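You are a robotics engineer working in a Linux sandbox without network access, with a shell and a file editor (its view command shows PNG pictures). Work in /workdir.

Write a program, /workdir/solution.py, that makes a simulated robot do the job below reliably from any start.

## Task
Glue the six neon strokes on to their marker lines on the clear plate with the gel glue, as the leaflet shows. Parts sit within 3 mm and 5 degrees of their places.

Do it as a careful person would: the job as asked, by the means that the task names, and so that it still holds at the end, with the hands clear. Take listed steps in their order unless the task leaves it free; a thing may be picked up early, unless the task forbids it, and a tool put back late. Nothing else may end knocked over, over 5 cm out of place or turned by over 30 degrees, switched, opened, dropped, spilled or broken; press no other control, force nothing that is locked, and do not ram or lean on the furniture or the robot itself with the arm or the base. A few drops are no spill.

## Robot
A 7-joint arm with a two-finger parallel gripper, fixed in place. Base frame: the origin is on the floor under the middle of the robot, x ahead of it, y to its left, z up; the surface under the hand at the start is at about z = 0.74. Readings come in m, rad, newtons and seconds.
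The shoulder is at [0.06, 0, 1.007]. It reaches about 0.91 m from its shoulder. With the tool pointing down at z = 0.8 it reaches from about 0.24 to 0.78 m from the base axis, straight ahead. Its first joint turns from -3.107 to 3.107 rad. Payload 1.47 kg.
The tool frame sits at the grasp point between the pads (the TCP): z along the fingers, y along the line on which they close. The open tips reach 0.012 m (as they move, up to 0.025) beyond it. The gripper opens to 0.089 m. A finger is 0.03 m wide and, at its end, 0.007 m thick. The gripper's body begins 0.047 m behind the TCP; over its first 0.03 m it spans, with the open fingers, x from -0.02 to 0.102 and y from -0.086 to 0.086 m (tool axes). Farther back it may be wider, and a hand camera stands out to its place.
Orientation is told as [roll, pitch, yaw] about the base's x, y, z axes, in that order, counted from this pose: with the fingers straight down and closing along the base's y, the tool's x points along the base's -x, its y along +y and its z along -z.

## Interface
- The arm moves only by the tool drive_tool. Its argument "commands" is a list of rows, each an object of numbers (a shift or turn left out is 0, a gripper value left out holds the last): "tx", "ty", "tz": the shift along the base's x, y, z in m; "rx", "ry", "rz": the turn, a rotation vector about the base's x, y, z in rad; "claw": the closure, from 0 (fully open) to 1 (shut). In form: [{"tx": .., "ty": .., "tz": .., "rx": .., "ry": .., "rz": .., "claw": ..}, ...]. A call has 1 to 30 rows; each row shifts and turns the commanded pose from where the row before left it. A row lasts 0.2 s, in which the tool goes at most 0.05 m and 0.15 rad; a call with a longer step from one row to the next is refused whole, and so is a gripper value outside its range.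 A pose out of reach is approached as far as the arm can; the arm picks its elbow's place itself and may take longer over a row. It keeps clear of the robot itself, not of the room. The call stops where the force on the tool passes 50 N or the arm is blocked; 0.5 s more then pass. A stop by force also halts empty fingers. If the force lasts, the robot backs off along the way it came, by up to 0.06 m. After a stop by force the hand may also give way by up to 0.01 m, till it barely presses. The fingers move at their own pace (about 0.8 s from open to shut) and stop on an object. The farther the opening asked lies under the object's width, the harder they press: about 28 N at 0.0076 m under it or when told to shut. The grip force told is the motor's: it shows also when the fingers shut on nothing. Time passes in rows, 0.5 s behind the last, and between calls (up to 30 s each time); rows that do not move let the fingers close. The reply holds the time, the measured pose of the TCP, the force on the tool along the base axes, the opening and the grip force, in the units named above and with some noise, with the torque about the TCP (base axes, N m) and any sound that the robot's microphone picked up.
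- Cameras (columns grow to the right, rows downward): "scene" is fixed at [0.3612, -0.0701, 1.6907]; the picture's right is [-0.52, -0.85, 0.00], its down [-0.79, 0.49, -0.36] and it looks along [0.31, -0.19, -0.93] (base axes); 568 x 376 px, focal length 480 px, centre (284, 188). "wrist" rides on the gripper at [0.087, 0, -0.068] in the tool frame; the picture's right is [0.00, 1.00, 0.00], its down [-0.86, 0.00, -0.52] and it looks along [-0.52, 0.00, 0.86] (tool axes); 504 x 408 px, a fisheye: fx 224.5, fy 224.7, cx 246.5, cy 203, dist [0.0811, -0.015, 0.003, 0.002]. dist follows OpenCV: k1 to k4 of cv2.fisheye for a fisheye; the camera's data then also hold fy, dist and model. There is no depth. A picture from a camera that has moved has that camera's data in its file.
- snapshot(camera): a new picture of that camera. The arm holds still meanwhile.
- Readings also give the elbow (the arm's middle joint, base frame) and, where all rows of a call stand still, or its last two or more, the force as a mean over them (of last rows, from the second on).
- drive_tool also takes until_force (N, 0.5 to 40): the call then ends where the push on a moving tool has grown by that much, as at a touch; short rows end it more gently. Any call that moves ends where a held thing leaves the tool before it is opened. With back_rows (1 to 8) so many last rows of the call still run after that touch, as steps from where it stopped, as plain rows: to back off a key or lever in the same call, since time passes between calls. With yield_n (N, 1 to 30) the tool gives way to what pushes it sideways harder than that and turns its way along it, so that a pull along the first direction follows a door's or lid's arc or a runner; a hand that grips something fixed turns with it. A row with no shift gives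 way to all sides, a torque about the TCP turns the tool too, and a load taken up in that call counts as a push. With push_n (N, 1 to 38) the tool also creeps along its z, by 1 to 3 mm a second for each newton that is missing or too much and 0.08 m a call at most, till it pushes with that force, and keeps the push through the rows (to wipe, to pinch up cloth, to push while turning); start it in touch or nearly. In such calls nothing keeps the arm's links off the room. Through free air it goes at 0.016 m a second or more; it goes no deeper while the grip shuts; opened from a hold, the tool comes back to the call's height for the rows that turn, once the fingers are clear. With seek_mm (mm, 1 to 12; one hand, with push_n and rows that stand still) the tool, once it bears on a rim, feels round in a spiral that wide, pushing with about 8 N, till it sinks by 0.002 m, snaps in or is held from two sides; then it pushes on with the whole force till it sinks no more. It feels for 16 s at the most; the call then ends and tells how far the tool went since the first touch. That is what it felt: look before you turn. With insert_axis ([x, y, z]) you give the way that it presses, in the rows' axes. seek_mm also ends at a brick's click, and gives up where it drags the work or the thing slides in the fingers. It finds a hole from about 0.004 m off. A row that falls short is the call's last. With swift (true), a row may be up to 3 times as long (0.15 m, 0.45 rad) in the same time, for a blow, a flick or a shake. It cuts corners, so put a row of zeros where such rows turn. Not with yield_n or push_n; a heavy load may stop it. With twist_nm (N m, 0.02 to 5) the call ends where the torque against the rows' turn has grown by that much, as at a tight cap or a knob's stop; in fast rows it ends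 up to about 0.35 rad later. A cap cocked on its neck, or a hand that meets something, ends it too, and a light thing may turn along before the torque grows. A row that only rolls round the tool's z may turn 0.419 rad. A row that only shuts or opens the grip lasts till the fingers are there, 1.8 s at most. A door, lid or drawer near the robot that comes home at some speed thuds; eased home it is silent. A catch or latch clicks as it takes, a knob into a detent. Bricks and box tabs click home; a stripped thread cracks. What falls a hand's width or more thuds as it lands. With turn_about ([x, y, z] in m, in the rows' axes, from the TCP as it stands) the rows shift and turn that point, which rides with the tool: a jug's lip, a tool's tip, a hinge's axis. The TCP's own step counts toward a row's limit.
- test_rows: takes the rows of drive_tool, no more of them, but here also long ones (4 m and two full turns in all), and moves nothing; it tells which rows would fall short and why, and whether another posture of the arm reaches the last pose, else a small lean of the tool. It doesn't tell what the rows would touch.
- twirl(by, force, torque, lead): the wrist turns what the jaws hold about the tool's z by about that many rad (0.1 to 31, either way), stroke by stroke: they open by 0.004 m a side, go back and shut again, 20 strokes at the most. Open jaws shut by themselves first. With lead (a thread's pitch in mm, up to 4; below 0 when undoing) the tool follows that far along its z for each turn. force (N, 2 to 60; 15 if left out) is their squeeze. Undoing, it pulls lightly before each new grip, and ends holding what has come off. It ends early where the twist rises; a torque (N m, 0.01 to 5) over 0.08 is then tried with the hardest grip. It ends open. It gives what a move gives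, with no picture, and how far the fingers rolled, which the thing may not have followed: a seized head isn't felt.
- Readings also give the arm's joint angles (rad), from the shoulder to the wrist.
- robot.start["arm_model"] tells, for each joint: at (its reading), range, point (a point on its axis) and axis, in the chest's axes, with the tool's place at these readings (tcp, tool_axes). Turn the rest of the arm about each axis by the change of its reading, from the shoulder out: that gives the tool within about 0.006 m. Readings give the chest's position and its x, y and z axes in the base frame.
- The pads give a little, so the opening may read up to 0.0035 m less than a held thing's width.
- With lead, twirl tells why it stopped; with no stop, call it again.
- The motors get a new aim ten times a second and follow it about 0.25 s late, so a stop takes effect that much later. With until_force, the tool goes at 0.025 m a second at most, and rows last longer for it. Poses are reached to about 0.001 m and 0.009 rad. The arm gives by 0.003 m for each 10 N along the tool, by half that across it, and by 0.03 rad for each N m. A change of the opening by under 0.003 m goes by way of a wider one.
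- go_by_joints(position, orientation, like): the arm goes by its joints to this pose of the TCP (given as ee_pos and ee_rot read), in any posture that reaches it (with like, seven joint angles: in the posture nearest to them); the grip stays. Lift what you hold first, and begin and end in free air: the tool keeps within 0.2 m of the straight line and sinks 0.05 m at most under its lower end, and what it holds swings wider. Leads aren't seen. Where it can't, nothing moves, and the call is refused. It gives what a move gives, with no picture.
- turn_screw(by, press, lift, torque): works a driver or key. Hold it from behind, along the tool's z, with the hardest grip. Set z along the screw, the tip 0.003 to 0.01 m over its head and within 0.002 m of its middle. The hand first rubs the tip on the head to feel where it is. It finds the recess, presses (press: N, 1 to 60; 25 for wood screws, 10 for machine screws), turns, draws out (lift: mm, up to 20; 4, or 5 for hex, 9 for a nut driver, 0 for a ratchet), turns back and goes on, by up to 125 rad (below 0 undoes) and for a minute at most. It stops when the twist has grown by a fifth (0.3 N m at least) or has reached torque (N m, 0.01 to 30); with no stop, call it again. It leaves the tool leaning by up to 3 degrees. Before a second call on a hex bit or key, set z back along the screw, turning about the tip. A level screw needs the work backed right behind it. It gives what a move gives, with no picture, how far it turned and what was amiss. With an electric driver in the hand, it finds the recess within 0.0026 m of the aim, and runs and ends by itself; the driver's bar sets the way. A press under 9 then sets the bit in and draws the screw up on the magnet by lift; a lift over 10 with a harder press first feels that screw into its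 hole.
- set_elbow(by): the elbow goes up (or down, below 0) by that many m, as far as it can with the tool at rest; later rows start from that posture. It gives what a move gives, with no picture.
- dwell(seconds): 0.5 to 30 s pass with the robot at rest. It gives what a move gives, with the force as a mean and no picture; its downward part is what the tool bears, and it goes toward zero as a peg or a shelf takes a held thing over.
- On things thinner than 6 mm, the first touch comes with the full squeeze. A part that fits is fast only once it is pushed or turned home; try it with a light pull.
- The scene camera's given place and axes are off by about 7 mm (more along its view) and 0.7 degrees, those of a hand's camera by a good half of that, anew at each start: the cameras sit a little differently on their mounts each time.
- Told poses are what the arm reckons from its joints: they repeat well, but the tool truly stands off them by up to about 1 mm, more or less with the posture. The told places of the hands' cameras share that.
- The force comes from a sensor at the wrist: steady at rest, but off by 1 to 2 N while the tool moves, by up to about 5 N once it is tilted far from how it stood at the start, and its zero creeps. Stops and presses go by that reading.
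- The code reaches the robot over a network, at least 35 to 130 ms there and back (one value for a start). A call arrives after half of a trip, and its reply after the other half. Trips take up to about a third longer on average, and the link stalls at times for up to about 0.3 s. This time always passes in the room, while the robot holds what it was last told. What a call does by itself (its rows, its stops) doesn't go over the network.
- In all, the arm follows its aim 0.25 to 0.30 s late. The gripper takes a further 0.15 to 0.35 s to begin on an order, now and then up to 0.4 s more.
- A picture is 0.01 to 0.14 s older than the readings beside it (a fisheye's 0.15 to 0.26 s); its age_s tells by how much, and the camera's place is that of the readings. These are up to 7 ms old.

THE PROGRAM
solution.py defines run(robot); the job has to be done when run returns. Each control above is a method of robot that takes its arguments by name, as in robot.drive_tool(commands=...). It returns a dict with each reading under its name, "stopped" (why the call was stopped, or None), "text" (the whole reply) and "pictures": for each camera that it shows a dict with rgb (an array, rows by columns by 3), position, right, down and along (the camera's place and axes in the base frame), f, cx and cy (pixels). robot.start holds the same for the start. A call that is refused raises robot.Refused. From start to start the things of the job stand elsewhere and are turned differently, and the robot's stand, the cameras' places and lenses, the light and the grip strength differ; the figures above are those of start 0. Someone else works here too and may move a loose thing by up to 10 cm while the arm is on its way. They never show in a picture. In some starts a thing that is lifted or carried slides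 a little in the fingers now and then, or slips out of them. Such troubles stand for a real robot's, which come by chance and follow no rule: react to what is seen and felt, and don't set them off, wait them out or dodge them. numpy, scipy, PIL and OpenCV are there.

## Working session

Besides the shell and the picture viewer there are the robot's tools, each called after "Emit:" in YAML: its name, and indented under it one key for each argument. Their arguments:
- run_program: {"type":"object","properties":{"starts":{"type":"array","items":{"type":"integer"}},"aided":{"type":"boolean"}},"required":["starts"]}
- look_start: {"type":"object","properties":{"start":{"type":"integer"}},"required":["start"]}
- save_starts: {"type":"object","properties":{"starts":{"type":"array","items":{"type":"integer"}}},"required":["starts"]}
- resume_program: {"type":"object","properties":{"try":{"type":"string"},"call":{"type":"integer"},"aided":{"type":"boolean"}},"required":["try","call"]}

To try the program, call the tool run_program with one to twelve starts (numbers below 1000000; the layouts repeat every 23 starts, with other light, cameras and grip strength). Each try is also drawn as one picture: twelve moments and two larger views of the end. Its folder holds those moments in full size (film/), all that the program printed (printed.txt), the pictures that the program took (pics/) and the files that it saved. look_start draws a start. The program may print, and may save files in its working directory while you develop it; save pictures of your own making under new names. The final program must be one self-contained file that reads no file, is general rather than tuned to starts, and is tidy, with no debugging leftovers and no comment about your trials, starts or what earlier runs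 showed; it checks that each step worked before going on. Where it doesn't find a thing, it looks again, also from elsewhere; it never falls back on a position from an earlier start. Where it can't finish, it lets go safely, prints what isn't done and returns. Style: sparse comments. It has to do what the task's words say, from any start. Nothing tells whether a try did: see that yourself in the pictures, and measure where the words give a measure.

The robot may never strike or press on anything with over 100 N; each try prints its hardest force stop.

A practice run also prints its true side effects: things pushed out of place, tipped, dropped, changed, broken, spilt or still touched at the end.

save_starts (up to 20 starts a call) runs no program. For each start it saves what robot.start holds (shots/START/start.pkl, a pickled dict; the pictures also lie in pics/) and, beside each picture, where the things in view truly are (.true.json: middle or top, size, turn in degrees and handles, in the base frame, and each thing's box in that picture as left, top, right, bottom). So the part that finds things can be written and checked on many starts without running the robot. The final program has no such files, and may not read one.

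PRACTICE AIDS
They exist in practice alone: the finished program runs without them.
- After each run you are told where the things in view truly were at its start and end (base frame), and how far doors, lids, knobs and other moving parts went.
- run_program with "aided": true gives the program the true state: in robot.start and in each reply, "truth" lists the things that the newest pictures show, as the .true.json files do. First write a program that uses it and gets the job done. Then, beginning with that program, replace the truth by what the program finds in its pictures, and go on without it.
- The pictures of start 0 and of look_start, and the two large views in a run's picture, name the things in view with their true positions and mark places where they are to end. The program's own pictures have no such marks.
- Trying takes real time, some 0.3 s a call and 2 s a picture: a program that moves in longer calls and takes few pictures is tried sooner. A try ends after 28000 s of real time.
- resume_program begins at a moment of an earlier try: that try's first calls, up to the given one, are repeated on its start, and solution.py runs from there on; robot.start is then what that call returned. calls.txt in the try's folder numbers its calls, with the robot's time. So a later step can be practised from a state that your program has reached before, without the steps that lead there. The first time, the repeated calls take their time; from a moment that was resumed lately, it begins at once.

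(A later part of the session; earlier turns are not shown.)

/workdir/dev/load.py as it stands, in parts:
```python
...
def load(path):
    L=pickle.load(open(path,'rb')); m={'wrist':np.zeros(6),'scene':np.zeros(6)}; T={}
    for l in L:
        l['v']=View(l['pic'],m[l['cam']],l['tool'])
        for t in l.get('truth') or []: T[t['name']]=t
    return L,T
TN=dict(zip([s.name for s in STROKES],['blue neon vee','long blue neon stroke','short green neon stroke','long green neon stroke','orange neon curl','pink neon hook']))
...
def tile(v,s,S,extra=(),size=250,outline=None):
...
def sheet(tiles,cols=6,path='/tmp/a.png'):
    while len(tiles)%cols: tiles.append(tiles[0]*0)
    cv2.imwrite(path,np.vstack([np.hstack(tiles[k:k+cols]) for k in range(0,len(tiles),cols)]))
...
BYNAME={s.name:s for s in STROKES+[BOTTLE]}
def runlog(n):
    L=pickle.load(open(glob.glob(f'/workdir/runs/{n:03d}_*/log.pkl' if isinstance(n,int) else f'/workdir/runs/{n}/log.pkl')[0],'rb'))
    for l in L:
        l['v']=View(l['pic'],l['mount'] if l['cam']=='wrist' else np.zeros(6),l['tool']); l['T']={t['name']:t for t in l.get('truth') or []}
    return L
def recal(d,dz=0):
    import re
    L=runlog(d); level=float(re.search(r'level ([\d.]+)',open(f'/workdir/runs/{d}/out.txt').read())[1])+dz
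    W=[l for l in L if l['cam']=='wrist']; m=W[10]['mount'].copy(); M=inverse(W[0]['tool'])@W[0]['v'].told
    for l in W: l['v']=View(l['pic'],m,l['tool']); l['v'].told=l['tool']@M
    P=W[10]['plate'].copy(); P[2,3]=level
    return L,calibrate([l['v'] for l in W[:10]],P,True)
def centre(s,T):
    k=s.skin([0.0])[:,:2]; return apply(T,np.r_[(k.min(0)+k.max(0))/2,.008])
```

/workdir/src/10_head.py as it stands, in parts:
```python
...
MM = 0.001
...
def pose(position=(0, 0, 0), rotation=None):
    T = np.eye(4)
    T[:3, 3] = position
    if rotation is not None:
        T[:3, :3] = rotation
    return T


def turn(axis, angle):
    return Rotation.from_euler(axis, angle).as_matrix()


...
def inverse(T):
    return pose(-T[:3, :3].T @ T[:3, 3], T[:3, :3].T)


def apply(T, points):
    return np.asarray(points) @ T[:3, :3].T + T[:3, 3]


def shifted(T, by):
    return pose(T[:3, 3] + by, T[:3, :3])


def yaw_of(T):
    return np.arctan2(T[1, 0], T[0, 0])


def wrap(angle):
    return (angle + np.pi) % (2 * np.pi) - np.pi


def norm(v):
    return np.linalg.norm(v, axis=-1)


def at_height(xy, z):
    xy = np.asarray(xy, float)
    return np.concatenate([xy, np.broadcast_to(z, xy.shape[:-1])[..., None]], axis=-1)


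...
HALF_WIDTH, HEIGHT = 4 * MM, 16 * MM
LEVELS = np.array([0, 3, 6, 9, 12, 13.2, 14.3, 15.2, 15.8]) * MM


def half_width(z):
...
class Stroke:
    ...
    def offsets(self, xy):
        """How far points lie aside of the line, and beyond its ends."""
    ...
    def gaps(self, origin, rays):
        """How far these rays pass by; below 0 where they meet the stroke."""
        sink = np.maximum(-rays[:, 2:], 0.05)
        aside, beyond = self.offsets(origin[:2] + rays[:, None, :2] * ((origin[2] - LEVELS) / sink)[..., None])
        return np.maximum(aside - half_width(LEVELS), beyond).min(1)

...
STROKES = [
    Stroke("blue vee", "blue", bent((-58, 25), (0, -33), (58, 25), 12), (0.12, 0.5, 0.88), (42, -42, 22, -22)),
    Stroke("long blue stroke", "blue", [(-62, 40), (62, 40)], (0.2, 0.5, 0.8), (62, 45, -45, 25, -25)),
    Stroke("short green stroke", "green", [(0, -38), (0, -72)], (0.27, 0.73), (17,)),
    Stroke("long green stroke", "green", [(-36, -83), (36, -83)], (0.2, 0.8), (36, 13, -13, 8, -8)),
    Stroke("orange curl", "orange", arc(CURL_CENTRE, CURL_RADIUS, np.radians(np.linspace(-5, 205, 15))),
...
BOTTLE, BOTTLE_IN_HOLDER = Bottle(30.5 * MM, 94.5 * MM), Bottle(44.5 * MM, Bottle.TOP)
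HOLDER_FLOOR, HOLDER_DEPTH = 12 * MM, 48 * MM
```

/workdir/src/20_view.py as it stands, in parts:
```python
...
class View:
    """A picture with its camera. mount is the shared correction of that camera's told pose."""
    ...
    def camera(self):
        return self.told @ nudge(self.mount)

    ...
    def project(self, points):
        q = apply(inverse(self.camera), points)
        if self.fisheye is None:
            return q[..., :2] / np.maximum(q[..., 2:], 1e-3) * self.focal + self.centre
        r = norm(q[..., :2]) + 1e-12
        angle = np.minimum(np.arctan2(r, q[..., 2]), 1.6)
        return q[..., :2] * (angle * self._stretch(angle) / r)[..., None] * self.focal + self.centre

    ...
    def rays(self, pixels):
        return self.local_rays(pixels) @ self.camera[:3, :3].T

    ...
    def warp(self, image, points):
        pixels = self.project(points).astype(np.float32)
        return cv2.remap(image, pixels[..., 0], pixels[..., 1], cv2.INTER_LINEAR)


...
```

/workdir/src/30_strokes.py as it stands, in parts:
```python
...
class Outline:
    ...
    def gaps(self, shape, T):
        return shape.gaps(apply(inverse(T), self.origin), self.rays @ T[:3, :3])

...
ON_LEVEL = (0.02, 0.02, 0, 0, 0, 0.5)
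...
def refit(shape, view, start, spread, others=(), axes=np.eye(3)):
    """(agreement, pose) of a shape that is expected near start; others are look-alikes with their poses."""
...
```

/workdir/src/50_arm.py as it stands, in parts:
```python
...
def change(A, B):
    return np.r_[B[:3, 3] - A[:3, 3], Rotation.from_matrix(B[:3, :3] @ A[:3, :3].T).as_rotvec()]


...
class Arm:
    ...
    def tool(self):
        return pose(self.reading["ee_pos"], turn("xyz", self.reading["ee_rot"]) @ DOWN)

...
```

```bash
cd /workdir; python3 dev/t25.py 7 0.7 | sed 's/  */ /g'; grep -h level runs/02[012]*/out.txt | cut -c1-80
```

```text
('down', '') 61 [0. 0. 0.51] [0. 0. 0.79] [0. 0. 4.7]
('fit', 'blue vee') 11 [-1.01 0.14 -0. ] [0.56 0.59 0.5 ] [1.59 1.36 1.14]
('fit', 'long blue stroke') 11 [-0.04 0.23 0.21] [0.46 0.46 0.56] [1.09 1.18 1.2 ]
('fit', 'long green stroke') 10 [-0.59 0.06 -0.22] [0.61 0.55 0.49] [1.62 1.19 1. ]
('fit', 'orange curl') 9 [-1.14 0.27 -0.3 ] [0.56 0.47 0.51] [1.92 1.1 1.1 ]
('fit', 'pink hook') 8 [-0.24 0.59 -0.02] [0.81 0.68 0.54] [1.35 2.01 0.89]
('fit', 'short green stroke') 9 [-0.83 0.18 -0.29] [0.58 0.66 0.4 ] [1.87 1.65 0.92]
('holder', '') 67 [ 0.45 -0.03 0.47] [1.19 0.52 0.3 ] [3.3 1.19 0.79]
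('over', 'blue vee') 32 [-0.91 0. -0.03] [0.66 0.37 0.25] [2.16 1.03 0.81]
('over', 'long blue stroke') 29 [-0.42 0.19 -0.03] [0.48 0.54 0.27] [1.41 1.17 0.81]
('over', 'long green stroke') 21 [-0.6 -0.09 -0.05] [0.55 0.55 0.3 ] [1.44 1.1 0.81]
('over', 'orange curl') 21 [-0.39 0.13 -0.05] [0.5 0.47 0.3 ] [1.46 0.96 0.81]
('over', 'pink hook') 17 [-0.74 0.01 -0.08] [0.64 0.75 0.38] [1.73 1.88 0.81]
('over', 'short green stroke') 21 [-0.3 -0.03 -0.01] [0.52 0.61 0.31] [1.11 1.06 0.81]
('plate', 'blue vee') 11 [-0.01 -0.03 78.09] [0.7 0.32 6.22] [ 1.23 0.81 87. ]
('plate', 'long blue stroke') 11 [ 0.16 0.04 45. ] [ 0.56 0.53 10.57] [ 1.15 0.97 61. ]
('plate', 'long green stroke') 10 [-0.18 -0.33 15.1 ] [0.62 0.97 5.63] [ 1.66 2.03 26. ]
('plate', 'orange curl') 9 [-0.34 0.22 29.44] [0.44 0.85 4.62] [ 1.03 1.97 34. ]
('plate', 'pink hook') 8 [-0.17 -0.24 8.75] [0.41 0.68 2.73] [ 0.59 1.8 12. ]
('plate', 'short green stroke') 9 [-0.18 -0.01 30.56] [0.82 0.48 6.6 ] [ 1.31 0.75 48. ]
('plate0', '') 58 [-0.04 0.02 -0.04] [0.55 0.59 0.32] [1.41 1.42 0.81]
('rel', 'blue vee') 11 [ 1. -0.18 -0.03] [0.6 0.53 0.3 ] [1.94 1.55 0.47]
('rel', 'long blue stroke') 11 [ 0.2 -0.19 -0.25] [0.63 0.54 0.41] [1.26 1.04 1.1 ]
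('rel', 'long green stroke') 10 [ 0.41 -0.39 0.17] [0.9 0.93 0.42] [1.86 1.88 0.9 ]
('rel', 'orange curl') 9 [ 0.81 -0.06 0.26] [0.57 0.7 0.4 ] [1.9 1.76 1. ]
('rel', 'pink hook') 8 [ 0.07 -0.82 -0.01] [0.53 0.78 0.46] [0.97 2.42 0.88]
('rel', 'short green stroke') 9 [ 0.65 -0.19 0.25] [0.76 0.56 0.49] [2. 1.07 1.22]
over [-0.57 0.04 -0.04] [0.61 0.55 0.3 ] [2.16 1.88 0.81]
plate [-0.1 -0.06 36.47] [ 0.63 0.69 24.19] [ 1.66 2.03 87. ]
fit [-0.64 0.23 -0.09] [0.72 0.59 0.54] [1.92 2.01 1.2 ]
rel [ 0.53 -0.29 0.06] [0.75 0.72 0.45] [2. 2.42 1.22]
  39.3 p9 level 0.7465 fit 0.7465 [-0.19 -0.04  0.35]
  40.1 p9 level 0.7461 fit 0.7461 [-0.27 -0.04  0.4 ]
  38.6 p9 level 0.7455 fit 0.7449 [-0.09  0.11  0.18]
  44.9 p9 level 0.7464 fit 0.7462 [-0.23  0.08  0.17]
  43.9 p9 level 0.7461 fit 0.7462 [-0.18  0.2   0.13]
  38.7 p9 level 0.7462 fit 0.7454 [ 0.16 -0.2   0.06]
  38.6 p9 level 0.7455 fit 0.7447 [-0.17  0.    0.17]
  38.4 p9 level 0.7464 fit 0.745 [-0.06  0.18  0.35]
  44.9 p9 level 0.7464 fit 0.7466 [-0.17 -0.03 -0.06]
  40.3 p9 level 0.7466 fit 0.7449 [0.13 0.13 0.38]
  43.4 p9 level 0.7461 fit 0.7452 [-0.25  0.19  0.72]
  44.0 p9 level 0.7464 fit 0.7464 [-0.1   0.2   0.38]
  38.7 p9 level 0.7462 fit 0.7456 [ 0.42 -0.15 -0.09]
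  42.4 p9 level 0.7465 fit 0.7459 [ 0.4  -0.13  0.22]
  43.3 p9 level 0.7466 fit 0.747 [-0.05  0.    0.17]
  38.5 p9 level 0.7462 fit 0.7456 [ 0.01  0.08 -0.18]
  37.8 p9 level 0.7464 fit 0.7451 [0.09 0.06 0.2 ]
  44.0 p9 level 0.7464 fit 0.7461 [0.01 0.18 0.53]
```

```bash
cd /workdir; cat > dev/t26.py <<'E'
exec(open('/workdir/dev/load.py').read())
import os,re,sys,collections
D=[]
for d in sorted(glob.glob('runs/02[12]_*')):
    L,P=recal(os.path.basename(d),.0007); lines=[l.split() for l in open(d+'/out.txt')]; table=P[2,3]-7*MM
    for i,w in enumerate(lines):
        l=L[int(w[1][1:])] if w[1][0]=='p' else None
        if l is None: continue
        if w[2]=='====': s=[s for s in STROKES if s.name==' '.join(w[3:])][0]
        if w[2] in('over','glue','holder','stands') or w[2:4]==['hold','glue']: D.append((os.path.basename(d),w[2],s.name,l,P))
    for l in L[:10]: D.append((os.path.basename(d),'survey','',l,P))
for x in D:
    l=x[3]; l['told']=l['v'].told; l['mount']=l['v'].mount; l.pop('v',None) if 0 else None
pickle.dump([(a,b,c,{k:v for k,v in l.items() if k!='v'},P) for a,b,c,l,P in D],open('/tmp/cases.pkl','wb'))
E
python3 dev/t26.py; cat >> dev/load.py <<'E'
def cases(*kinds):
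    for d,kind,name,l,P in pickle.load(open('/tmp/cases.pkl','rb')):
        if kind in kinds:
            l['v']=View(l['pic'],l['mount'],l['tool']); l['v'].told=l['told']; yield d,kind,BYNAME.get(name),l,P
E
cat > dev/t27.py <<'E'
exec(open('/workdir/dev/load.py').read())
tiles=[]
for d,kind,s,l,P in cases('holder','survey'):
    v=l['v']; t=l['T'].get('gel glue bottle')
    if not t or t['tilt']>2: continue
    S=pose((*t['centre'][:2],P[2,3]-7*MM+HOLDER_FLOOR)); sc,T=refit(BOTTLE_IN_HOLDER,v,S,(.01,.01,0,0,0,0))
    o=S[:3,3]+[0,0,.07]-v.camera[:3,3]; e=turn('z',-np.arctan2(o[1],o[0]))@(T[:3,3]-S[:3,3])*1000
    if d in('021_start10','021_start6','022_start13'):
        print(d,kind,round(sc,2),'dist',round(norm(o),2),'elev',round(np.degrees(np.arcsin(-o[2]/norm(o)))),e[:2])
        if kind=='holder': tiles.append(tile(v,BOTTLE_IN_HOLDER,S,[T]))
sheet(tiles)
E
python3 dev/t27.py
```

```text
021_start10 holder 0.94 dist 0.16 elev 38 [-0.43  0.04]
021_start10 holder 0.93 dist 0.16 elev 38 [-0.19  0.02]
021_start10 holder 0.93 dist 0.16 elev 37 [ 0.32 -0.68]
021_start10 holder 0.92 dist 0.16 elev 38 [ 0.13 -0.89]
021_start10 holder 0.92 dist 0.16 elev 38 [-0.55 -0.3 ]
021_start10 holder 0.97 dist 0.16 elev 38 [-0.55 -0.09]
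021_start10 holder 0.95 dist 0.16 elev 38 [ 0.91 -0.45]
021_start10 survey 0.9 dist 0.44 elev 33 [-1.69  0.09]
021_start10 survey 0.86 dist 0.37 elev 30 [0.48 0.05]
021_start10 survey 0.9 dist 0.32 elev 35 [-0.64 -0.12]
021_start10 survey 0.93 dist 0.32 elev 14 [ 1.31 -0.26]
021_start10 survey 0.9 dist 0.28 elev 20 [ 2.61 -0.29]
021_start10 survey 0.0 dist 0.2 elev 23 [0. 0.]
021_start10 survey 0.0 dist 0.21 elev 29 [0. 0.]
021_start10 survey 0.92 dist 0.26 elev 18 [3.85 0.72]
021_start6 holder 0.95 dist 0.17 elev 35 [-3.32  1.02]
021_start6 holder 0.93 dist 0.17 elev 35 [-3.26  0.13]
021_start6 holder 0.96 dist 0.17 elev 35 [-3.02  0.6 ]
021_start6 holder 0.95 dist 0.17 elev 35 [-1.98  0.58]
021_start6 holder 0.93 dist 0.17 elev 36 [-1.73 -0.15]
021_start6 holder 0.96 dist 0.17 elev 35 [-0.75  0.51]
021_start6 survey 0.94 dist 0.45 elev 33 [-0.74  0.11]
021_start6 survey 0.89 dist 0.37 elev 30 [-1.03  0.46]
021_start6 survey 0.9 dist 0.33 elev 34 [-0.02  1.16]
021_start6 survey 0.96 dist 0.32 elev 14 [-2.34  0.59]
021_start6 survey 0.96 dist 0.28 elev 22 [0.1  0.49]
021_start6 survey 0.0 dist 0.19 elev 27 [0. 0.]
021_start6 survey 0.0 dist 0.23 elev 27 [0. 0.]
021_start6 survey 0.9 dist 0.29 elev 17 [8.46 0.59]
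022_start13 holder 0.94 dist 0.16 elev 37 [0.49 0.52]
022_start13 holder 0.96 dist 0.16 elev 37 [-0.88 -0.85]
022_start13 holder 0.97 dist 0.16 elev 36 [0.69 0.2 ]
022_start13 holder 0.95 dist 0.16 elev 36 [0.95 0.45]
022_start13 holder 0.91 dist 0.16 elev 36 [1.39 0.03]
022_start13 holder 0.95 dist 0.16 elev 37 [ 0.81 -0.3 ]
022_start13 holder 0.91 dist 0.16 elev 37 [1.9  0.61]
022_start13 survey 0.87 dist 0.43 elev 34 [ 1.1  -1.26]
022_start13 survey 0.88 dist 0.36 elev 30 [1.8  0.36]
022_start13 survey 0.86 dist 0.31 elev 36 [ 0.2  -0.41]
022_start13 survey 0.94 dist 0.31 elev 14 [ 4.68 -0.5 ]
022_start13 survey 0.9 dist 0.27 elev 21 [4.49 0.59]
022_start13 survey 0.0 dist 0.19 elev 26 [0. 0.]
022_start13 survey 0.0 dist 0.21 elev 29 [0. 0.]
022_start13 survey 0.94 dist 0.27 elev 17 [4.93 0.71]
```

View /tmp/a.png

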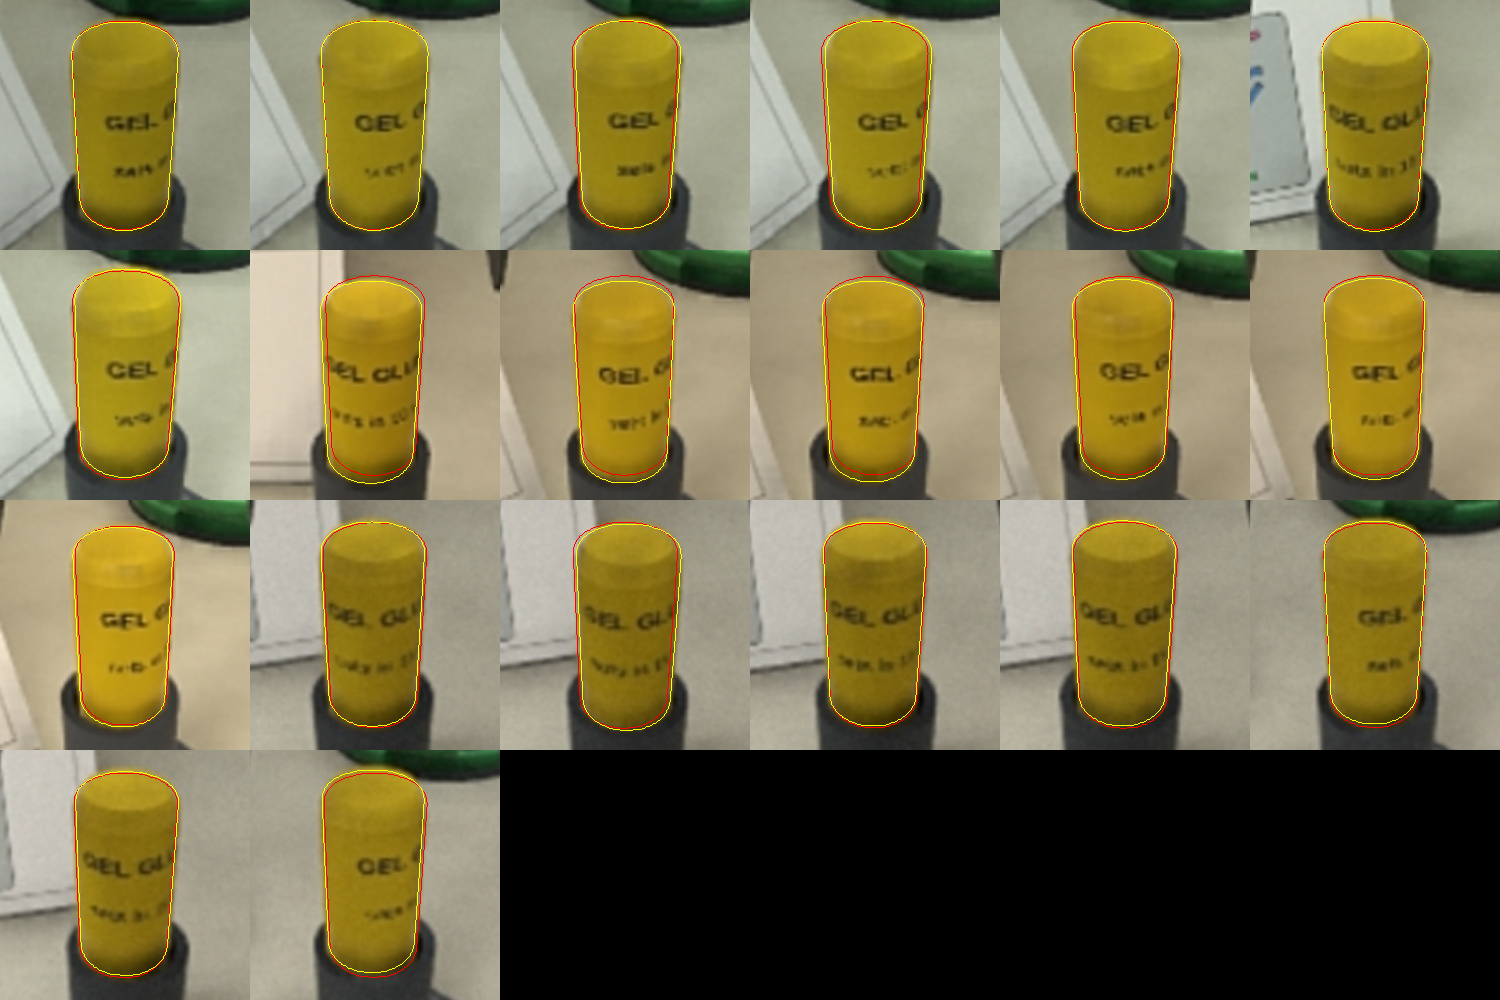

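```bash
cd /workdir; cat > dev/t28.py <<'E'
exec(open('/workdir/dev/load.py').read())
tiles=[]; seen=set()
for d,kind,s,l,P in cases('hold'):
    v=l['v']; t=l['T'].get('gel glue bottle')
    if not t or t['tilt']>0 or (d,) in seen: continue
    seen.add((d,))
    S=v.tool@l['in_hand']; S=shifted(S,t['centre']-apply(S,(0,0,.0485)))
    im=v.rgb[...,::-1].copy(); k=2
    im=cv2.resize(im,None,fx=k,fy=k,interpolation=cv2.INTER_CUBIC)
    g=(np.stack(np.meshgrid(np.arange(504*k),np.arange(408*k)),-1)[::2,::2].reshape(-1,2)+.5)/k-.5
    m=np.concatenate([BOTTLE.gaps(apply(inverse(S),v.camera[:3,3]),v.rays(c)@S[:3,:3])<0 for c in np.array_split(g,20)]).reshape(408,504).astype(np.uint8)
    for c in cv2.findContours(m,cv2.RETR_LIST,cv2.CHAIN_APPROX_NONE)[0]:
        for q in c[::3,0]: cv2.circle(im,tuple(int(x) for x in q*k),1,(0,0,255),-1)
    cv2.circle(im,tuple(int(x) for x in v.project(S[:3,3])*k+.5),2,(255,0,0),-1)
    tiles.append(im[::-1,::-1][60:660,330:700].copy())
    if len(tiles)==8: break
sheet(tiles,4)
E
python3 dev/t28.py
```

```text
(no output)
```

View /tmp/a.png

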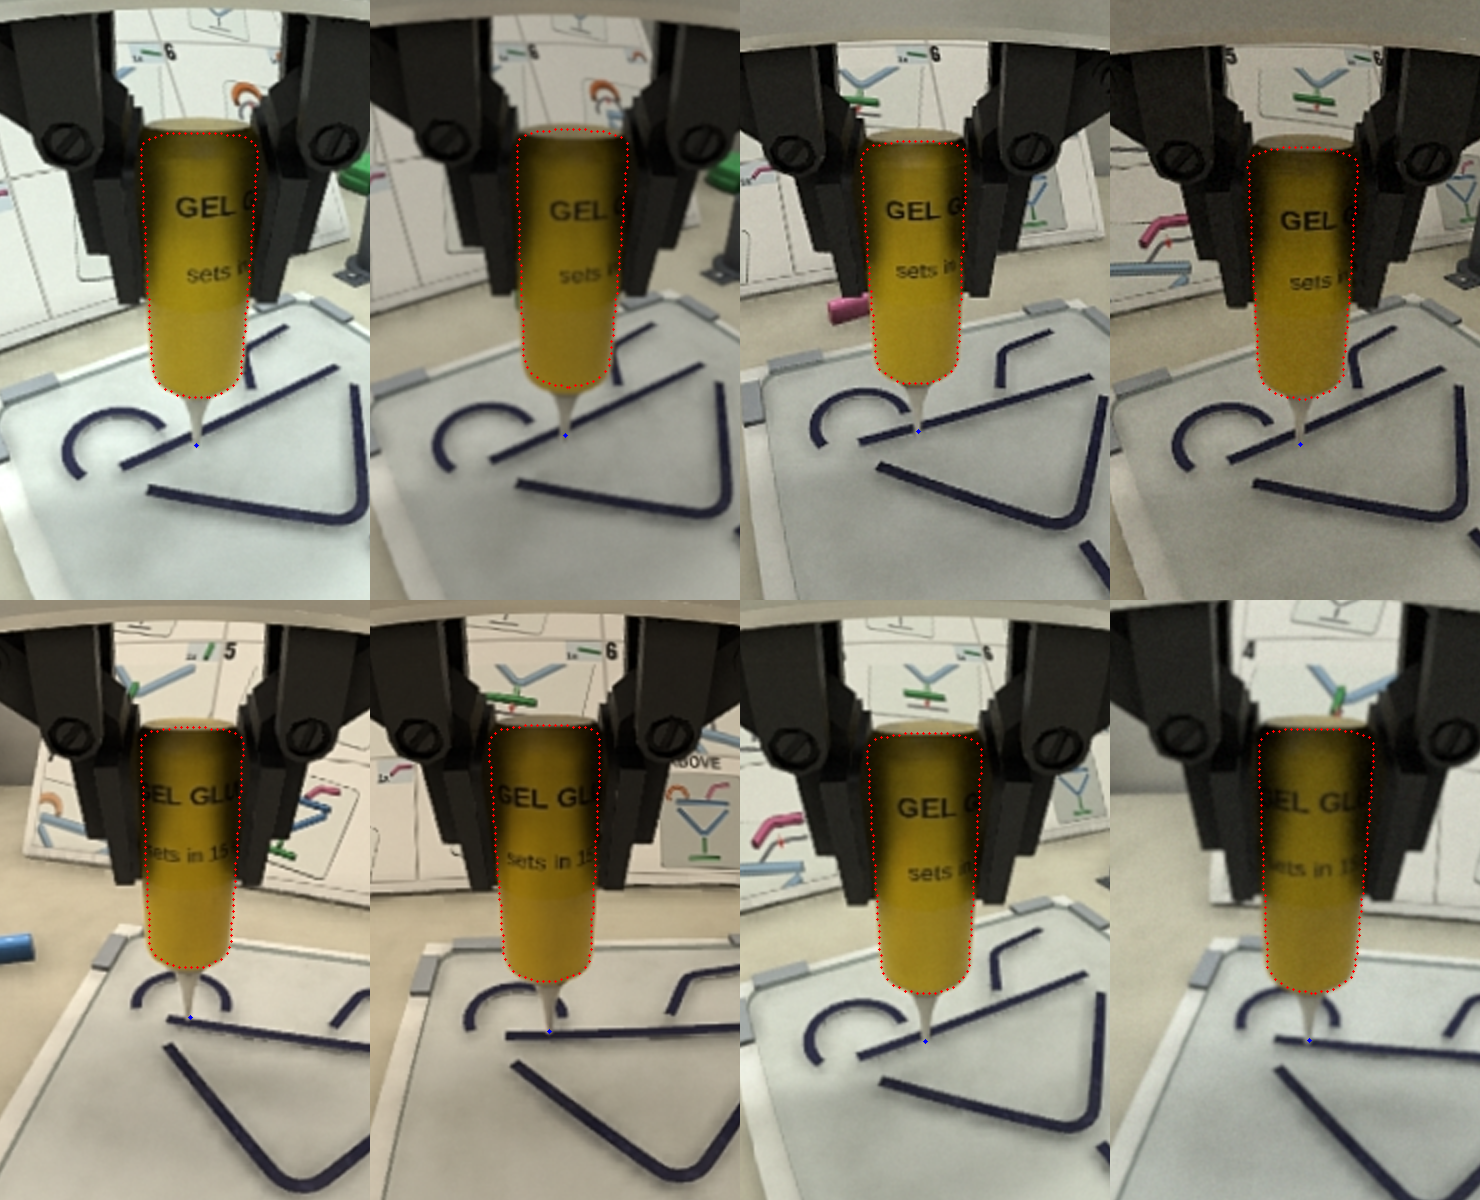

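```bash
cd /workdir; for d in 022_start4 022_start8 022_start11 021_start5 021_start4 021_start11 021_start8; do echo "# $d"; grep -E "hold |TROUBLE|returned|sought" runs/$d/out.txt | sed 's/new err.*//; s/|.*//; s/  */ /g' | awk '{ if ($0 ~ /old err \[[ -]*[0-1]\.[0-9]? +-?[0-1]\.[0-9]? +-?[0-2]\.[0-9]? ?\]( -?[0-1])? tilt [01] *$/) next; print }' | grep -vE "returned \[ ?-?0\.[0-9]? +-?0\.[0-9]? +-?0\.[0-9]? ?\]" | cut -c1-170 | head -14; done
```

```text
# 022_start4
 65.5 p12 hold glue bottle 0.95 px 1.4 [-0.8 0.8 0.5 0.3 -0.3 -0.8] 0.0255 28.2 old err [-2.1 -0.2 -0.9] tilt 1 
 76.2 p13 hold glue bottle 0.82 px 2.7 [ 0.9 1. 2.2 0.4 -0.9 -1. ] 0.0255 28.2 old err [-3. 0.1 1.8] tilt 0 
 78.7 p14 hold glue bottle 0.83 px 2.6 [ 0.9 0.6 2. 0.5 -0.9 -1.2] 0.0255 28.0 old err [-2.8 0.3 2.3] tilt 0 
 83.2 p14 returned [ 0.2 -1.2 2.4] [-0.4, 0.0, 0.9]
 97.0 p16 hold blue vee 0.39 px 8.9 [ 5.8 0.9 -4. -0.2 -2.8 1.2] 0.0084 27.4 old err [-3.1 -5. 20.5] -3 tilt 31 
 97.0 p16 TROUBLE the blue vee does not show in the fingers 
 100.5 p19 hold blue vee 0.41 px 6.9 [ 5.7 0.9 -4.3 -0.1 -2.9 0.4] 0.008 27.8 old err [-3.4 -4.5 19.3] -4 tilt 30 
 100.5 p19 TROUBLE the blue vee does not show in the fingers 
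 102.7 p22 hold blue vee 0.27 px 7.7 [ 6.8 1. -4.4 -0.3 -5.4 0.6] 0.008 27.8 old err [-3.4 -4.9 19.4] -4 tilt 30 
 102.7 p22 TROUBLE the blue vee does not show in the fingers 
# 022_start8
 69.9 p12 hold glue bottle 0.94 px 3.0 [ 0.4 -1. -0.9 -0.1 -1.8 0.3] 0.0255 28.1 old err [-2. 1. -0.6] tilt 0 
 88.2 p14 returned [ 0. 0.4 13.3] [0.4, 0.8, 0.9]
 95.4 p14 sought [ 0.7 1.4 -0.1] stopped in row 3: it sank and bears again, or is held from two sides; the commanded pose is now the measured one
 182.5 p22 returned [0.3 0.8 1.3] [1.3, 0.3, 2.2]
 261.6 p30 returned [-0.2 0.1 14.2] [0.7, 0.7, 1.6]
 280.0 p30 sought [1.7 0.6 0.2] None
 282.9 p30 TROUBLE the arm did not get there (out of reach) 
 307.5 p35 hold glue bottle 0.82 px 7.7 [ 3.6 -0.3 3. 0.1 -0.8 -0.2] 0.0255 28.1 old err [-0.5 -0.1 4.2] tilt 0 
 314.0 p36 hold glue bottle 0.78 px 5.1 [ 2.7 0.4 2.3 0. -1.2 -0. ] 0.0255 27.4 old err [-2. -0.9 3.6] tilt 1 
 316.5 p37 hold glue bottle 0.78 px 7.5 [ 4.5 0.2 3. 0.1 -2. -0.3] 0.0255 27.7 old err [-2.2 -0.6 5.7] tilt 1 
 320.6 p37 returned [-0.2 0.3 2.8] [0.8, 0.4, 2.0]
 403.7 p45 returned [-0.1 -0.3 13.9] [0.5, 0.3, 2.3]
 409.7 p45 sought [1.6 2.4 0.1] stopped in row 3: it sank and bears again, or is held from two sides; the commanded pose is now the measured one
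 482.5 p51 hold glue bottle 0.95 px 1.7 [-0.3 -0.1 -0.5 0.2 -0.5 -0.5] 0.0255 28.0 old err [-2.3 -0.2 -0.4] tilt 0 
# 022_start11
 66.7 p12 hold glue bottle 0.98 px 2.1 [ 0.7 -1.5 -1.3 -0.3 -0.8 0.7] 0.0257 28.1 old err [-2.6 0.1 -0.9] tilt 0 
 77.6 p13 hold glue bottle 0.97 px 2.0 [ 1.1 -0.8 0.4 -0.1 -0.7 0.2] 0.0257 28.5 old err [-2.2 -0. 0.8] tilt 0 
 83.3 p14 returned [-0.1 -0.4 15.1] [-0.6, 0.2, 0.1]
 91.0 p14 sought [-0.1 0.4 1.8] stopped in row 3: it sank and bears again, or is held from two sides; the commanded pose is now the measured one
 155.2 p20 hold glue bottle 0.01 px 53.9 [30.7 -2.8 0.3 -0.6 -3.5 1.5] 0.0269 27.2 old err [-19.9 25.9 16.4] tilt 46 
 155.2 p20 TROUBLE the glue bottle does not show in the fingers 
 159.1 p23 hold glue bottle 0.03 px 54.9 [31.7 -3. -0.5 -0.6 -4. 1.5] 0.0269 28.2 old err [-11.3 30.5 16.9] tilt 47 
 159.1 p23 TROUBLE the glue bottle does not show in the fingers 
 161.6 p26 hold glue bottle 0.03 px 54.8 [31.7 -3.2 -0.5 -0.6 -4.1 1.6] 0.0269 27.8 old err [-11.3 30.8 16.9] tilt 47 
 161.6 p26 TROUBLE the glue bottle does not show in the fingers 
# 021_start5
 89.0 p14 returned [0.1 0.2 1.4] [-0.4, 0.0, 0.3]
 107.7 p16 hold blue vee 0.79 px 5.2 [ 3.6 0.8 -0.9 -0.2 -5. 0. ] 0.0081 old err [0.6 0. 3. ] -0 tilt 5 
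 176.5 p22 returned [-0.4 0. 2.5] [-0.5, 0.5, 0.5]
 258.5 p30 returned [-0.1 0. 1.5] [-0.6, 0.2, 0.6]
 341.9 p38 returned [-0.1 -0.2 3.1] [-0.3, 1.2, 0.6]
 452.0 p48 hold orange curl 0.93 px 1.7 [ 1.9 0.2 -1.3 -0.1 -0.9 0.7] 0.0497 old err [-2.1 -0.4 -1.1] 1 tilt 0 
 500.1 p52 hold glue bottle 0.95 px 2.4 [-0.5 -0.1 0. 0.1 -1. -0.2] 0.0255 old err [-2.1 0.5 -0.7] tilt 0 
 534.6 p56 hold pink hook 0.98 px 3.0 [ 1.7 -1.1 -0.4 0.1 -1.5 0.5] 0.0081 old err [ 0.4 -1.3 0.2] 0 tilt 2 
# 021_start4
 78.9 p14 returned [-0.1 -0.3 14.8] [-0.2, 0.4, 0.6]
 86.2 p14 sought [0.5 0.8 1.7] stopped in row 3: it sank and bears again, or is held from two sides; the commanded pose is now the measured one
 99.7 p15 TROUBLE the fingers did not close on the blue vee 
 173.1 p25 TROUBLE the arm did not get there (stopped in row 7: the held thing left the tool; the commanded pose is now the measured one) 
 183.9 p29 TROUBLE the glue bottle is not in its holder 
 199.6 p33 TROUBLE the glue bottle is not in its holder 
 214.0 p37 TROUBLE the glue bottle is not in its holder 
 228.9 p41 TROUBLE the glue bottle is not in its holder 
# 021_start11
 69.0 p11 TROUBLE the arm did not get there (stopped in row 9: the held thing left the tool; the commanded pose is now the measured one) 
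 81.8 p15 TROUBLE the glue bottle is not in its holder 
 95.7 p19 TROUBLE the glue bottle is not in its holder 
 109.6 p23 TROUBLE the glue bottle is not in its holder 
 123.4 p27 TROUBLE the glue bottle is not in its holder 
# 021_start8
 82.3 p13 hold glue bottle 0.67 px 9.3 [ 9. -1. -1. -0.1 -5.6 0.3] 0.0255 old err [ 3.7 -2.2 2.1] tilt 10 
 84.9 p14 hold glue bottle 0.74 px 5.1 [ 4.2 0.4 -1.4 0.2 -6. -0.3] 0.0255 old err [-1.1 -0.6 -0.2] tilt 5 
 89.7 p14 returned [0.7 0. 1.5] [-0.1, 0.6, 1.3]
 179.6 p22 returned [0.5 0.5 1.2] [0.6, 0.6, 2.0]
 262.2 p30 returned [ 0.8 -0.5 20.7] [0.7, 0.9, 1.9]
 279.5 p30 sought [ 2.4 -2.5 20.9] None
 280.5 p30 TROUBLE the arm did not get there (out of reach) 
 283.0 p33 hold glue bottle 0.0 px 35.5 [19.7 -1.2 3.4 -0.1 -1.6 0.2] 0.0255 old err [ 1.7 -0.8 19.8] tilt 3 
 283.0 p33 TROUBLE the glue bottle does not show in the fingers 
 285.5 p36 hold glue bottle 0.01 px 35.4 [19.7 -1.2 3.4 -0.1 -1.6 0.2] 0.0255 old err [ 0.7 -0.8 19.7] tilt 3 
 285.5 p36 TROUBLE the glue bottle does not show in the fingers 
 288.0 p39 hold glue bottle 0.0 px 35.3 [19.5 -1.3 3.4 -0.1 -1.5 0.1] 0.0255 old err [ 1.7 -0.8 19.7] tilt 3 
 288.0 p39 TROUBLE the glue bottle does not show in the fingers 
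 290.6 p42 hold glue bottle 0.02 px 35.3 [19.6 -1.3 3.4 -0.1 -1.6 0.2] 0.0255 old err [ 1.7 -0.8 19.7] tilt 3 
```

```bash
cd /workdir; awk '/==== orange/,0' runs/022_start15/out.txt | sed 's/new err.*//; s/|.*//; s/  */ /g' | cut -c1-150 | head -70
```

```text
 461.2 p61 ==== orange curl
 471.1 p62 over orange curl 0.91 [-1.3 0.2 0.8] err [-0.3 -0.5 -0.8] 0 tilt 0 cost 0.25
 475.3 p63 holder 0.96 [-0.4 0.6] err [-1.1 -0.7 -0.3] tilt 0
 478.8 p63 gripped [ 0.2 0. 0.2 -0.1 0.2 0.3] [0.2, -0.5, -0.1]
 482.3 p64 hold glue bottle 0.95 px 2.6 [ 0.7 -0.4 -1.5 -0. -1.7 0. ] 0.0261 27.7 old err [-1.4 -0.4 -1.1] tilt 0 
 482.3 p64 plate 35 [-0.3 0. -0.1]
 485.1 p64 dot [ 0.1 -0.2 -0.3] [0.2, -0.4, 0.4]
 488.2 p64 dot [-0.4 -0.4 -0.3] [0.0, -0.5, 0.7]
 489.8 p65 hold glue bottle 0.94 px 2.2 [ 0.9 -0.4 -1.9 -0. -1.5 0. ] 0.0261 27.9 old err [-0.9 -0.6 -1.6] tilt 0 
 489.8 p65 dots seen 2 of 2
 492.6 p66 hold glue bottle 0.95 px 2.2 [ 0.9 -0.4 -1.4 -0. -1.6 0. ] 0.0261 28.3 old err [-0.7 -0.3 -0.6] tilt 0 
 495.9 p66 returned [ 0. 0.4 -0.2] [-0.1, -0.2, 0.5]
 502.5 p67 over orange curl 0.91 [ 0.3 -0.1 -0.6] err [-0.2 -0.8 -0.8] -0 tilt 0 cost 0.25
 507.4 p67 took [-0. -0.4 0.4 0.1 0.1 0.2] [0.2, -0.1, 0.0]
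 510.2 p68 hold orange curl 0.48 px 2.2 [ 3.6 -0.4 -2.6 -0. -2.4 -0.1] 0.0495 27.6 old err [-1.3 -0.5 -0.3] -0 tilt 0 
 510.2 p68 TROUBLE the orange curl does not show in the fingers 
 513.4 p71 hold orange curl 0.52 px 2.5 [ 3.7 -0.5 -2.6 -0.1 -2.1 -0.2] 0.0495 27.9 old err [-1.2 -0.2 -1. ] -0 tilt 0 
 516.0 p71 down [ 0.2 -0.1 -0. -0.4 -0.2 -0.3] [-0.2, 0.0, 0.5]
 517.4 p72 stands 0.85 [ 0. -0.6 3.8] err [-1.6 0. -0.8] 4 tilt 0
 520.1 p73 over orange curl 0.99 [ 0.3 0.4 -3.7] err [-1.4 -0. -0.8] 0 tilt 0 cost 0.25
 526.5 p73 took [ 0.5 -0.2 0.7 0.1 0.2 0.3] [0.3, -0.1, -0.2]
 529.3 p74 hold orange curl 0.49 px 2.5 [ 2.9 -0.3 -2.7 -0.1 -2.2 0. ] 0.0495 28.2 old err [-1.4 -0.9 -0.9] -0 tilt 0 
 529.3 p74 TROUBLE the orange curl does not show in the fingers 
 532.4 p77 hold orange curl 0.54 px 2.6 [ 2.3 -0.2 -2.3 -0.2 -2.2 0.2] 0.0495 27.3 old err [-2.1 -0.4 -1. ] -0 tilt 0 
 535.1 p77 down [ 0.5 0. -0. -0.2 -0.2 -0.2] [0.2, -0.3, 0.1]
 536.5 p78 stands 0.76 [-0.1 -0.1 3.5] err [-1.1 0.2 -0.8] 3 tilt 0
 547.6 p79 over orange curl 0.99 [ 0.6 -1. -3.5] err [-2.2 -0.3 -0.8] 0 tilt 0 cost 0.25
 552.5 p80 holder 0.92 [ 0.5 -1.1] err [-1.2 -1.3 -0.3] tilt 0
 556.9 p80 gripped [ 0.1 0.6 -0.8 0.1 0.3 -0.5] [1.7, 1.6, -0.2]
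 560.5 p81 hold glue bottle 0.92 px 2.2 [ 1.9 -1.6 -1.5 -0.3 -2. 0.8] 0.0261 27.6 old err [ 0.5 -0.5 -1.1] tilt 0 
 560.5 p81 plate 34 [ 0.2 -0.4 -0. ]
 563.3 p81 dot [-1.3 0.9 -0.3] [0.2, 0.0, 0.2]
 566.5 p81 dot [-0.1 0.2 -0.4] [0.2, -0.1, 0.3]
 568.1 p82 hold glue bottle 0.94 px 1.7 [ 2.6 -1.2 -2. -0.2 -2.1 0.5] 0.0261 28.3 old err [ 0.3 -1. -1.4] tilt 0 
 568.1 p82 dots seen 2 of 2
 570.8 p83 hold glue bottle 0.95 px 2.2 [ 2.1 -1.4 -2.2 -0.2 -1.7 0.5] 0.0261 27.7 old err [ 0.5 -0.8 -1.6] tilt 0 
 575.7 p83 returned [ 0.4 0. -0.4] [0.3, -0.7, 1.2]
 588.6 p84 over orange curl 0.99 [-0.2 1.4 -0.1] err [-0.8 -0. -0.8] -0 tilt 0 cost 0.25
 594.3 p84 took [-0.4 -0.5 -0.2 0.5 0.2 -0.2] [-0.1, -0.4, 0.3]
 597.1 p85 hold orange curl 0.51 px 2.7 [ 2.6 -0.1 -3.1 -0.1 -1.7 0.1] 0.0495 27.4 old err [-1.8 -0.9 -1.8] 1 tilt 1 
 597.1 p85 plate 20 [ 0.2 0.6 -0.3]
 597.1 p85 glue age 35.2
 600.8 p85 down [ 0.4 -0.7 -0.2 -0. -0.5 0.3] [0.6, -0.4, 0.4]
 602.0 p86 stands 0.75 [-0.1 0.7 1.3] err [-0.1 -0.6 -0.8] 2 tilt 0
 602.0 p86 plate 9 [-0.3 0.6 -0. ]
 602.0 p86 off [0.2 0. 1.4] TRUE [-0.4 -1. 0. ] -1.0 tilt 0
 623.1 p86 pull 0.36
 624.2 p86 TROUBLE the orange curl did not stick 
```

```bash
cd /workdir; cat > dev/t29.py <<'E'
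exec(open('/workdir/dev/load.py').read())
import sys
L=runlog(sys.argv[1]); s=STROKES[int(sys.argv[2])]; tiles=[]
for i in sys.argv[3:]:
    l=L[int(i)]; v=l['v']; h=max(norm(s.spine).max()+.012,.035); a=np.linspace(-h,h,400); g=at_height(np.stack(np.meshgrid(a,-a),-1),0)
    im=v.warp(v.rgb,apply(l['plate']@s.home,g))[...,::-1].copy(); cv2.putText(im,f"{i} {l['time']:.0f}",(4,16),0,.55,(0,0,255),1); tiles.append(im)
sheet(tiles,min(4,len(tiles)))
E
python3 dev/t29.py 022_start15 4 64 65 68 74 81 82 85 86
```

```text
(no output)
```

View /tmp/a.png

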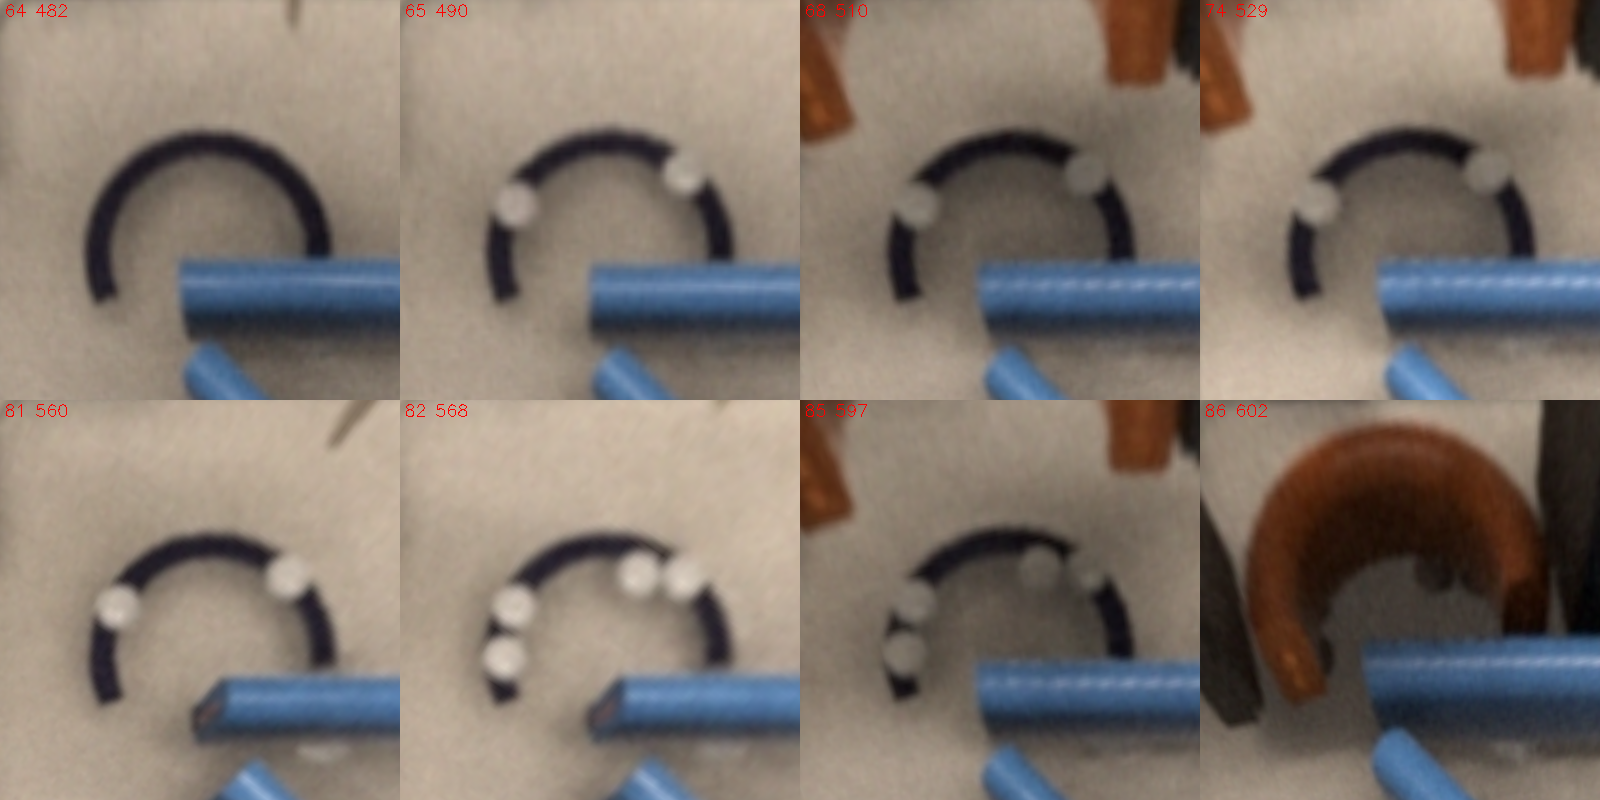

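```bash
cd /workdir; cat > dev/t30.py <<'E'
exec(open('/workdir/dev/load.py').read())
import collections
C=[c for c in cases('over')]
def go(tag):
    R=collections.defaultdict(list)
    for d,kind,s,l,P in C:
        v=l['v']
        if TN[s.name] not in l['T']: continue
        S=l['strokes'][s.name].copy(); S[2,3]=P[2,3]-7*MM; others=[(BYNAME[n],T) for n,T in l['strokes'].items() if n!=s.name]
        sc,T=refit(s,v,S,ON_LEVEL,others); t=l['T'][TN[s.name]]
        dy=np.degrees(wrap(yaw_of(T)-np.radians(t['yaw']))); dy=(dy+90)%180-90
        if sc>.7: R[s.name].append(np.r_[(turn('z',-yaw_of(v.tool))@(centre(s,T)-t['centre']))[:2]*1000,dy,sc])
    a=np.vstack(list(R.values())); print(tag,a.mean(0),a.std(0),np.abs(a).max(0),[np.array(R[s.name])[:,0].mean().round(1) for s in STROKES])
L0=LEVELS.copy(); go('base')
for lo in (1,2): LEVELS[0]=lo*MM; go(f'low {lo}')
LEVELS[:]=L0; LEVELS[-1]=16*MM; go('top16')
E
python3 dev/t30.py
```

```text
base [-0.57  0.04 -0.06  0.97] [0.61 0.55 0.42 0.03] [2.16 1.88 1.3  1.  ] [np.float64(-0.9), np.float64(-0.4), np.float64(-0.3), np.float64(-0.6), np.float64(-0.4), np.float64(-0.7)]
low 1 [-0.44  0.04 -0.07  0.98] [0.63 0.55 0.39 0.03] [2.48 1.88 1.05 1.  ] [np.float64(-0.7), np.float64(-0.3), np.float64(-0.4), np.float64(-0.5), np.float64(-0.2), np.float64(-0.6)]
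low 2 [-0.32  0.04 -0.08  0.98] [0.73 0.55 0.39 0.03] [3.66 1.87 1.31 1.  ] [np.float64(-0.4), np.float64(-0.2), np.float64(-0.2), np.float64(-0.7), np.float64(0.0), np.float64(-0.4)]
top16 [-0.64  0.04 -0.07  0.97] [0.63 0.55 0.42 0.03] [2.14 1.88 1.3  1.  ] [np.float64(-0.9), np.float64(-0.5), np.float64(-0.5), np.float64(-0.8), np.float64(-0.4), np.float64(-0.8)]
```

```bash
cd /workdir; cp -r src bak/src_$(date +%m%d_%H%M); python3 - <<'E'
import re
p='/workdir/src/10_head.py'; t=open(p).read()
t=t.replace("""((origin[2] - LEVELS) / sink)""","""((origin[2] - SEEN_HIGHER - LEVELS) / sink)""")
t=t.replace("""        aside, beyond = self.offsets(origin[:2] + rays[:, None, :2] * ((origin[2] - SEEN_HIGHER - LEVELS) / sink)[..., None])
""","""        runs = (origin[2] - SEEN_HIGHER - LEVELS) / sink
        aside, beyond = self.offsets(origin[:2] + rays[:, None, :2] * runs[..., None])
""")
t=t.replace("15.2, 15.8]) * MM\n","15.2, 15.8]) * MM\nSEEN_HIGHER = 0.8 * MM  # the foot's edge is lost in shadow\n")
open(p,'w').write(t)
E
cat > dev/t31.py <<'E'
exec(open('/workdir/dev/t30.py').read().split("L0=")[0]); go('base')
tiles=[]; R=collections.defaultdict(list)
for d,kind,s,l,P in cases('glue'):
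    v=l['v']; t=l['T'].get(TN[s.name])
    if not t or t['tilt']>1: continue
    S=v.tool@l['in_hand']; S=shifted(S,(t['centre']-centre(s,S))*[1,1,1]); S=shifted(S,-v.tool[:3,1]*(v.tool[:3,1]@(S[:3,3]-(v.tool@l['in_hand'])[:3,3])))
    others=[(BYNAME[n],T) for n,T in l['strokes'].items() if n!=s.name]
    sc,T=refit(s,v,S,(.001,.0007,.004,.006,.1,.01),others,S[:3,:3].T@v.tool[:3,:3]); e=change(inverse(v.tool)@S,inverse(v.tool)@T)
    R[s.name].append(np.r_[e[:3]*1000,np.degrees(e[3:]),sc])
    if len(R[s.name])<=4: tiles.append((STROKES.index(s),tile(v,s,S,[T])))
for k in R: a=np.array(R[k]); print(k,a.mean(0),a.std(0),a[:,-1].min())
sheet([t for _,t in sorted(tiles,key=lambda x:x[0])],4*2-2)
E
python3 dev/t31.py
```

```text
base [-0.2   0.03 -0.05  0.97] [0.68 0.55 0.41 0.03] [3.84 1.83 1.46 1.  ] [np.float64(-0.4), np.float64(-0.1), np.float64(0.1), np.float64(-0.4), np.float64(0.1), np.float64(-0.3)]
blue vee [-1.64  0.09 -0.13  0.19 -6.07 -0.08  0.93] [0.87 0.25 2.58 0.19 1.39 0.32 0.03] 0.8859060402684563
long blue stroke [ 0.1  -0.04 -0.22  0.02 -1.41  0.09  0.96] [0.66 0.29 3.1  0.03 1.95 0.25 0.03] 0.887113509026769
long green stroke [ 0.3  -0.11 -0.16 -0.03 -0.62  0.2   0.89] [0.78 0.29 0.98 0.13 2.5  0.2  0.11] 0.68
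orange curl [ 0.8   0.06 -0.89 -0.08 -1.66  0.09  0.8 ] [1.03 0.1  1.03 0.2  1.21 0.41 0.2 ] 0.4537037037037037
pink hook [-0.04 -0.51  0.37  0.11 -1.69  0.02  0.87] [0.97 0.47 1.77 0.17 1.19 1.16 0.13] 0.6326530612244898
short green stroke [ 0.26 -0.1  -0.13  0.02 -0.82  0.14  0.94] [0.33 0.23 0.56 0.08 1.52 0.54 0.04] 0.8666666666666667
```

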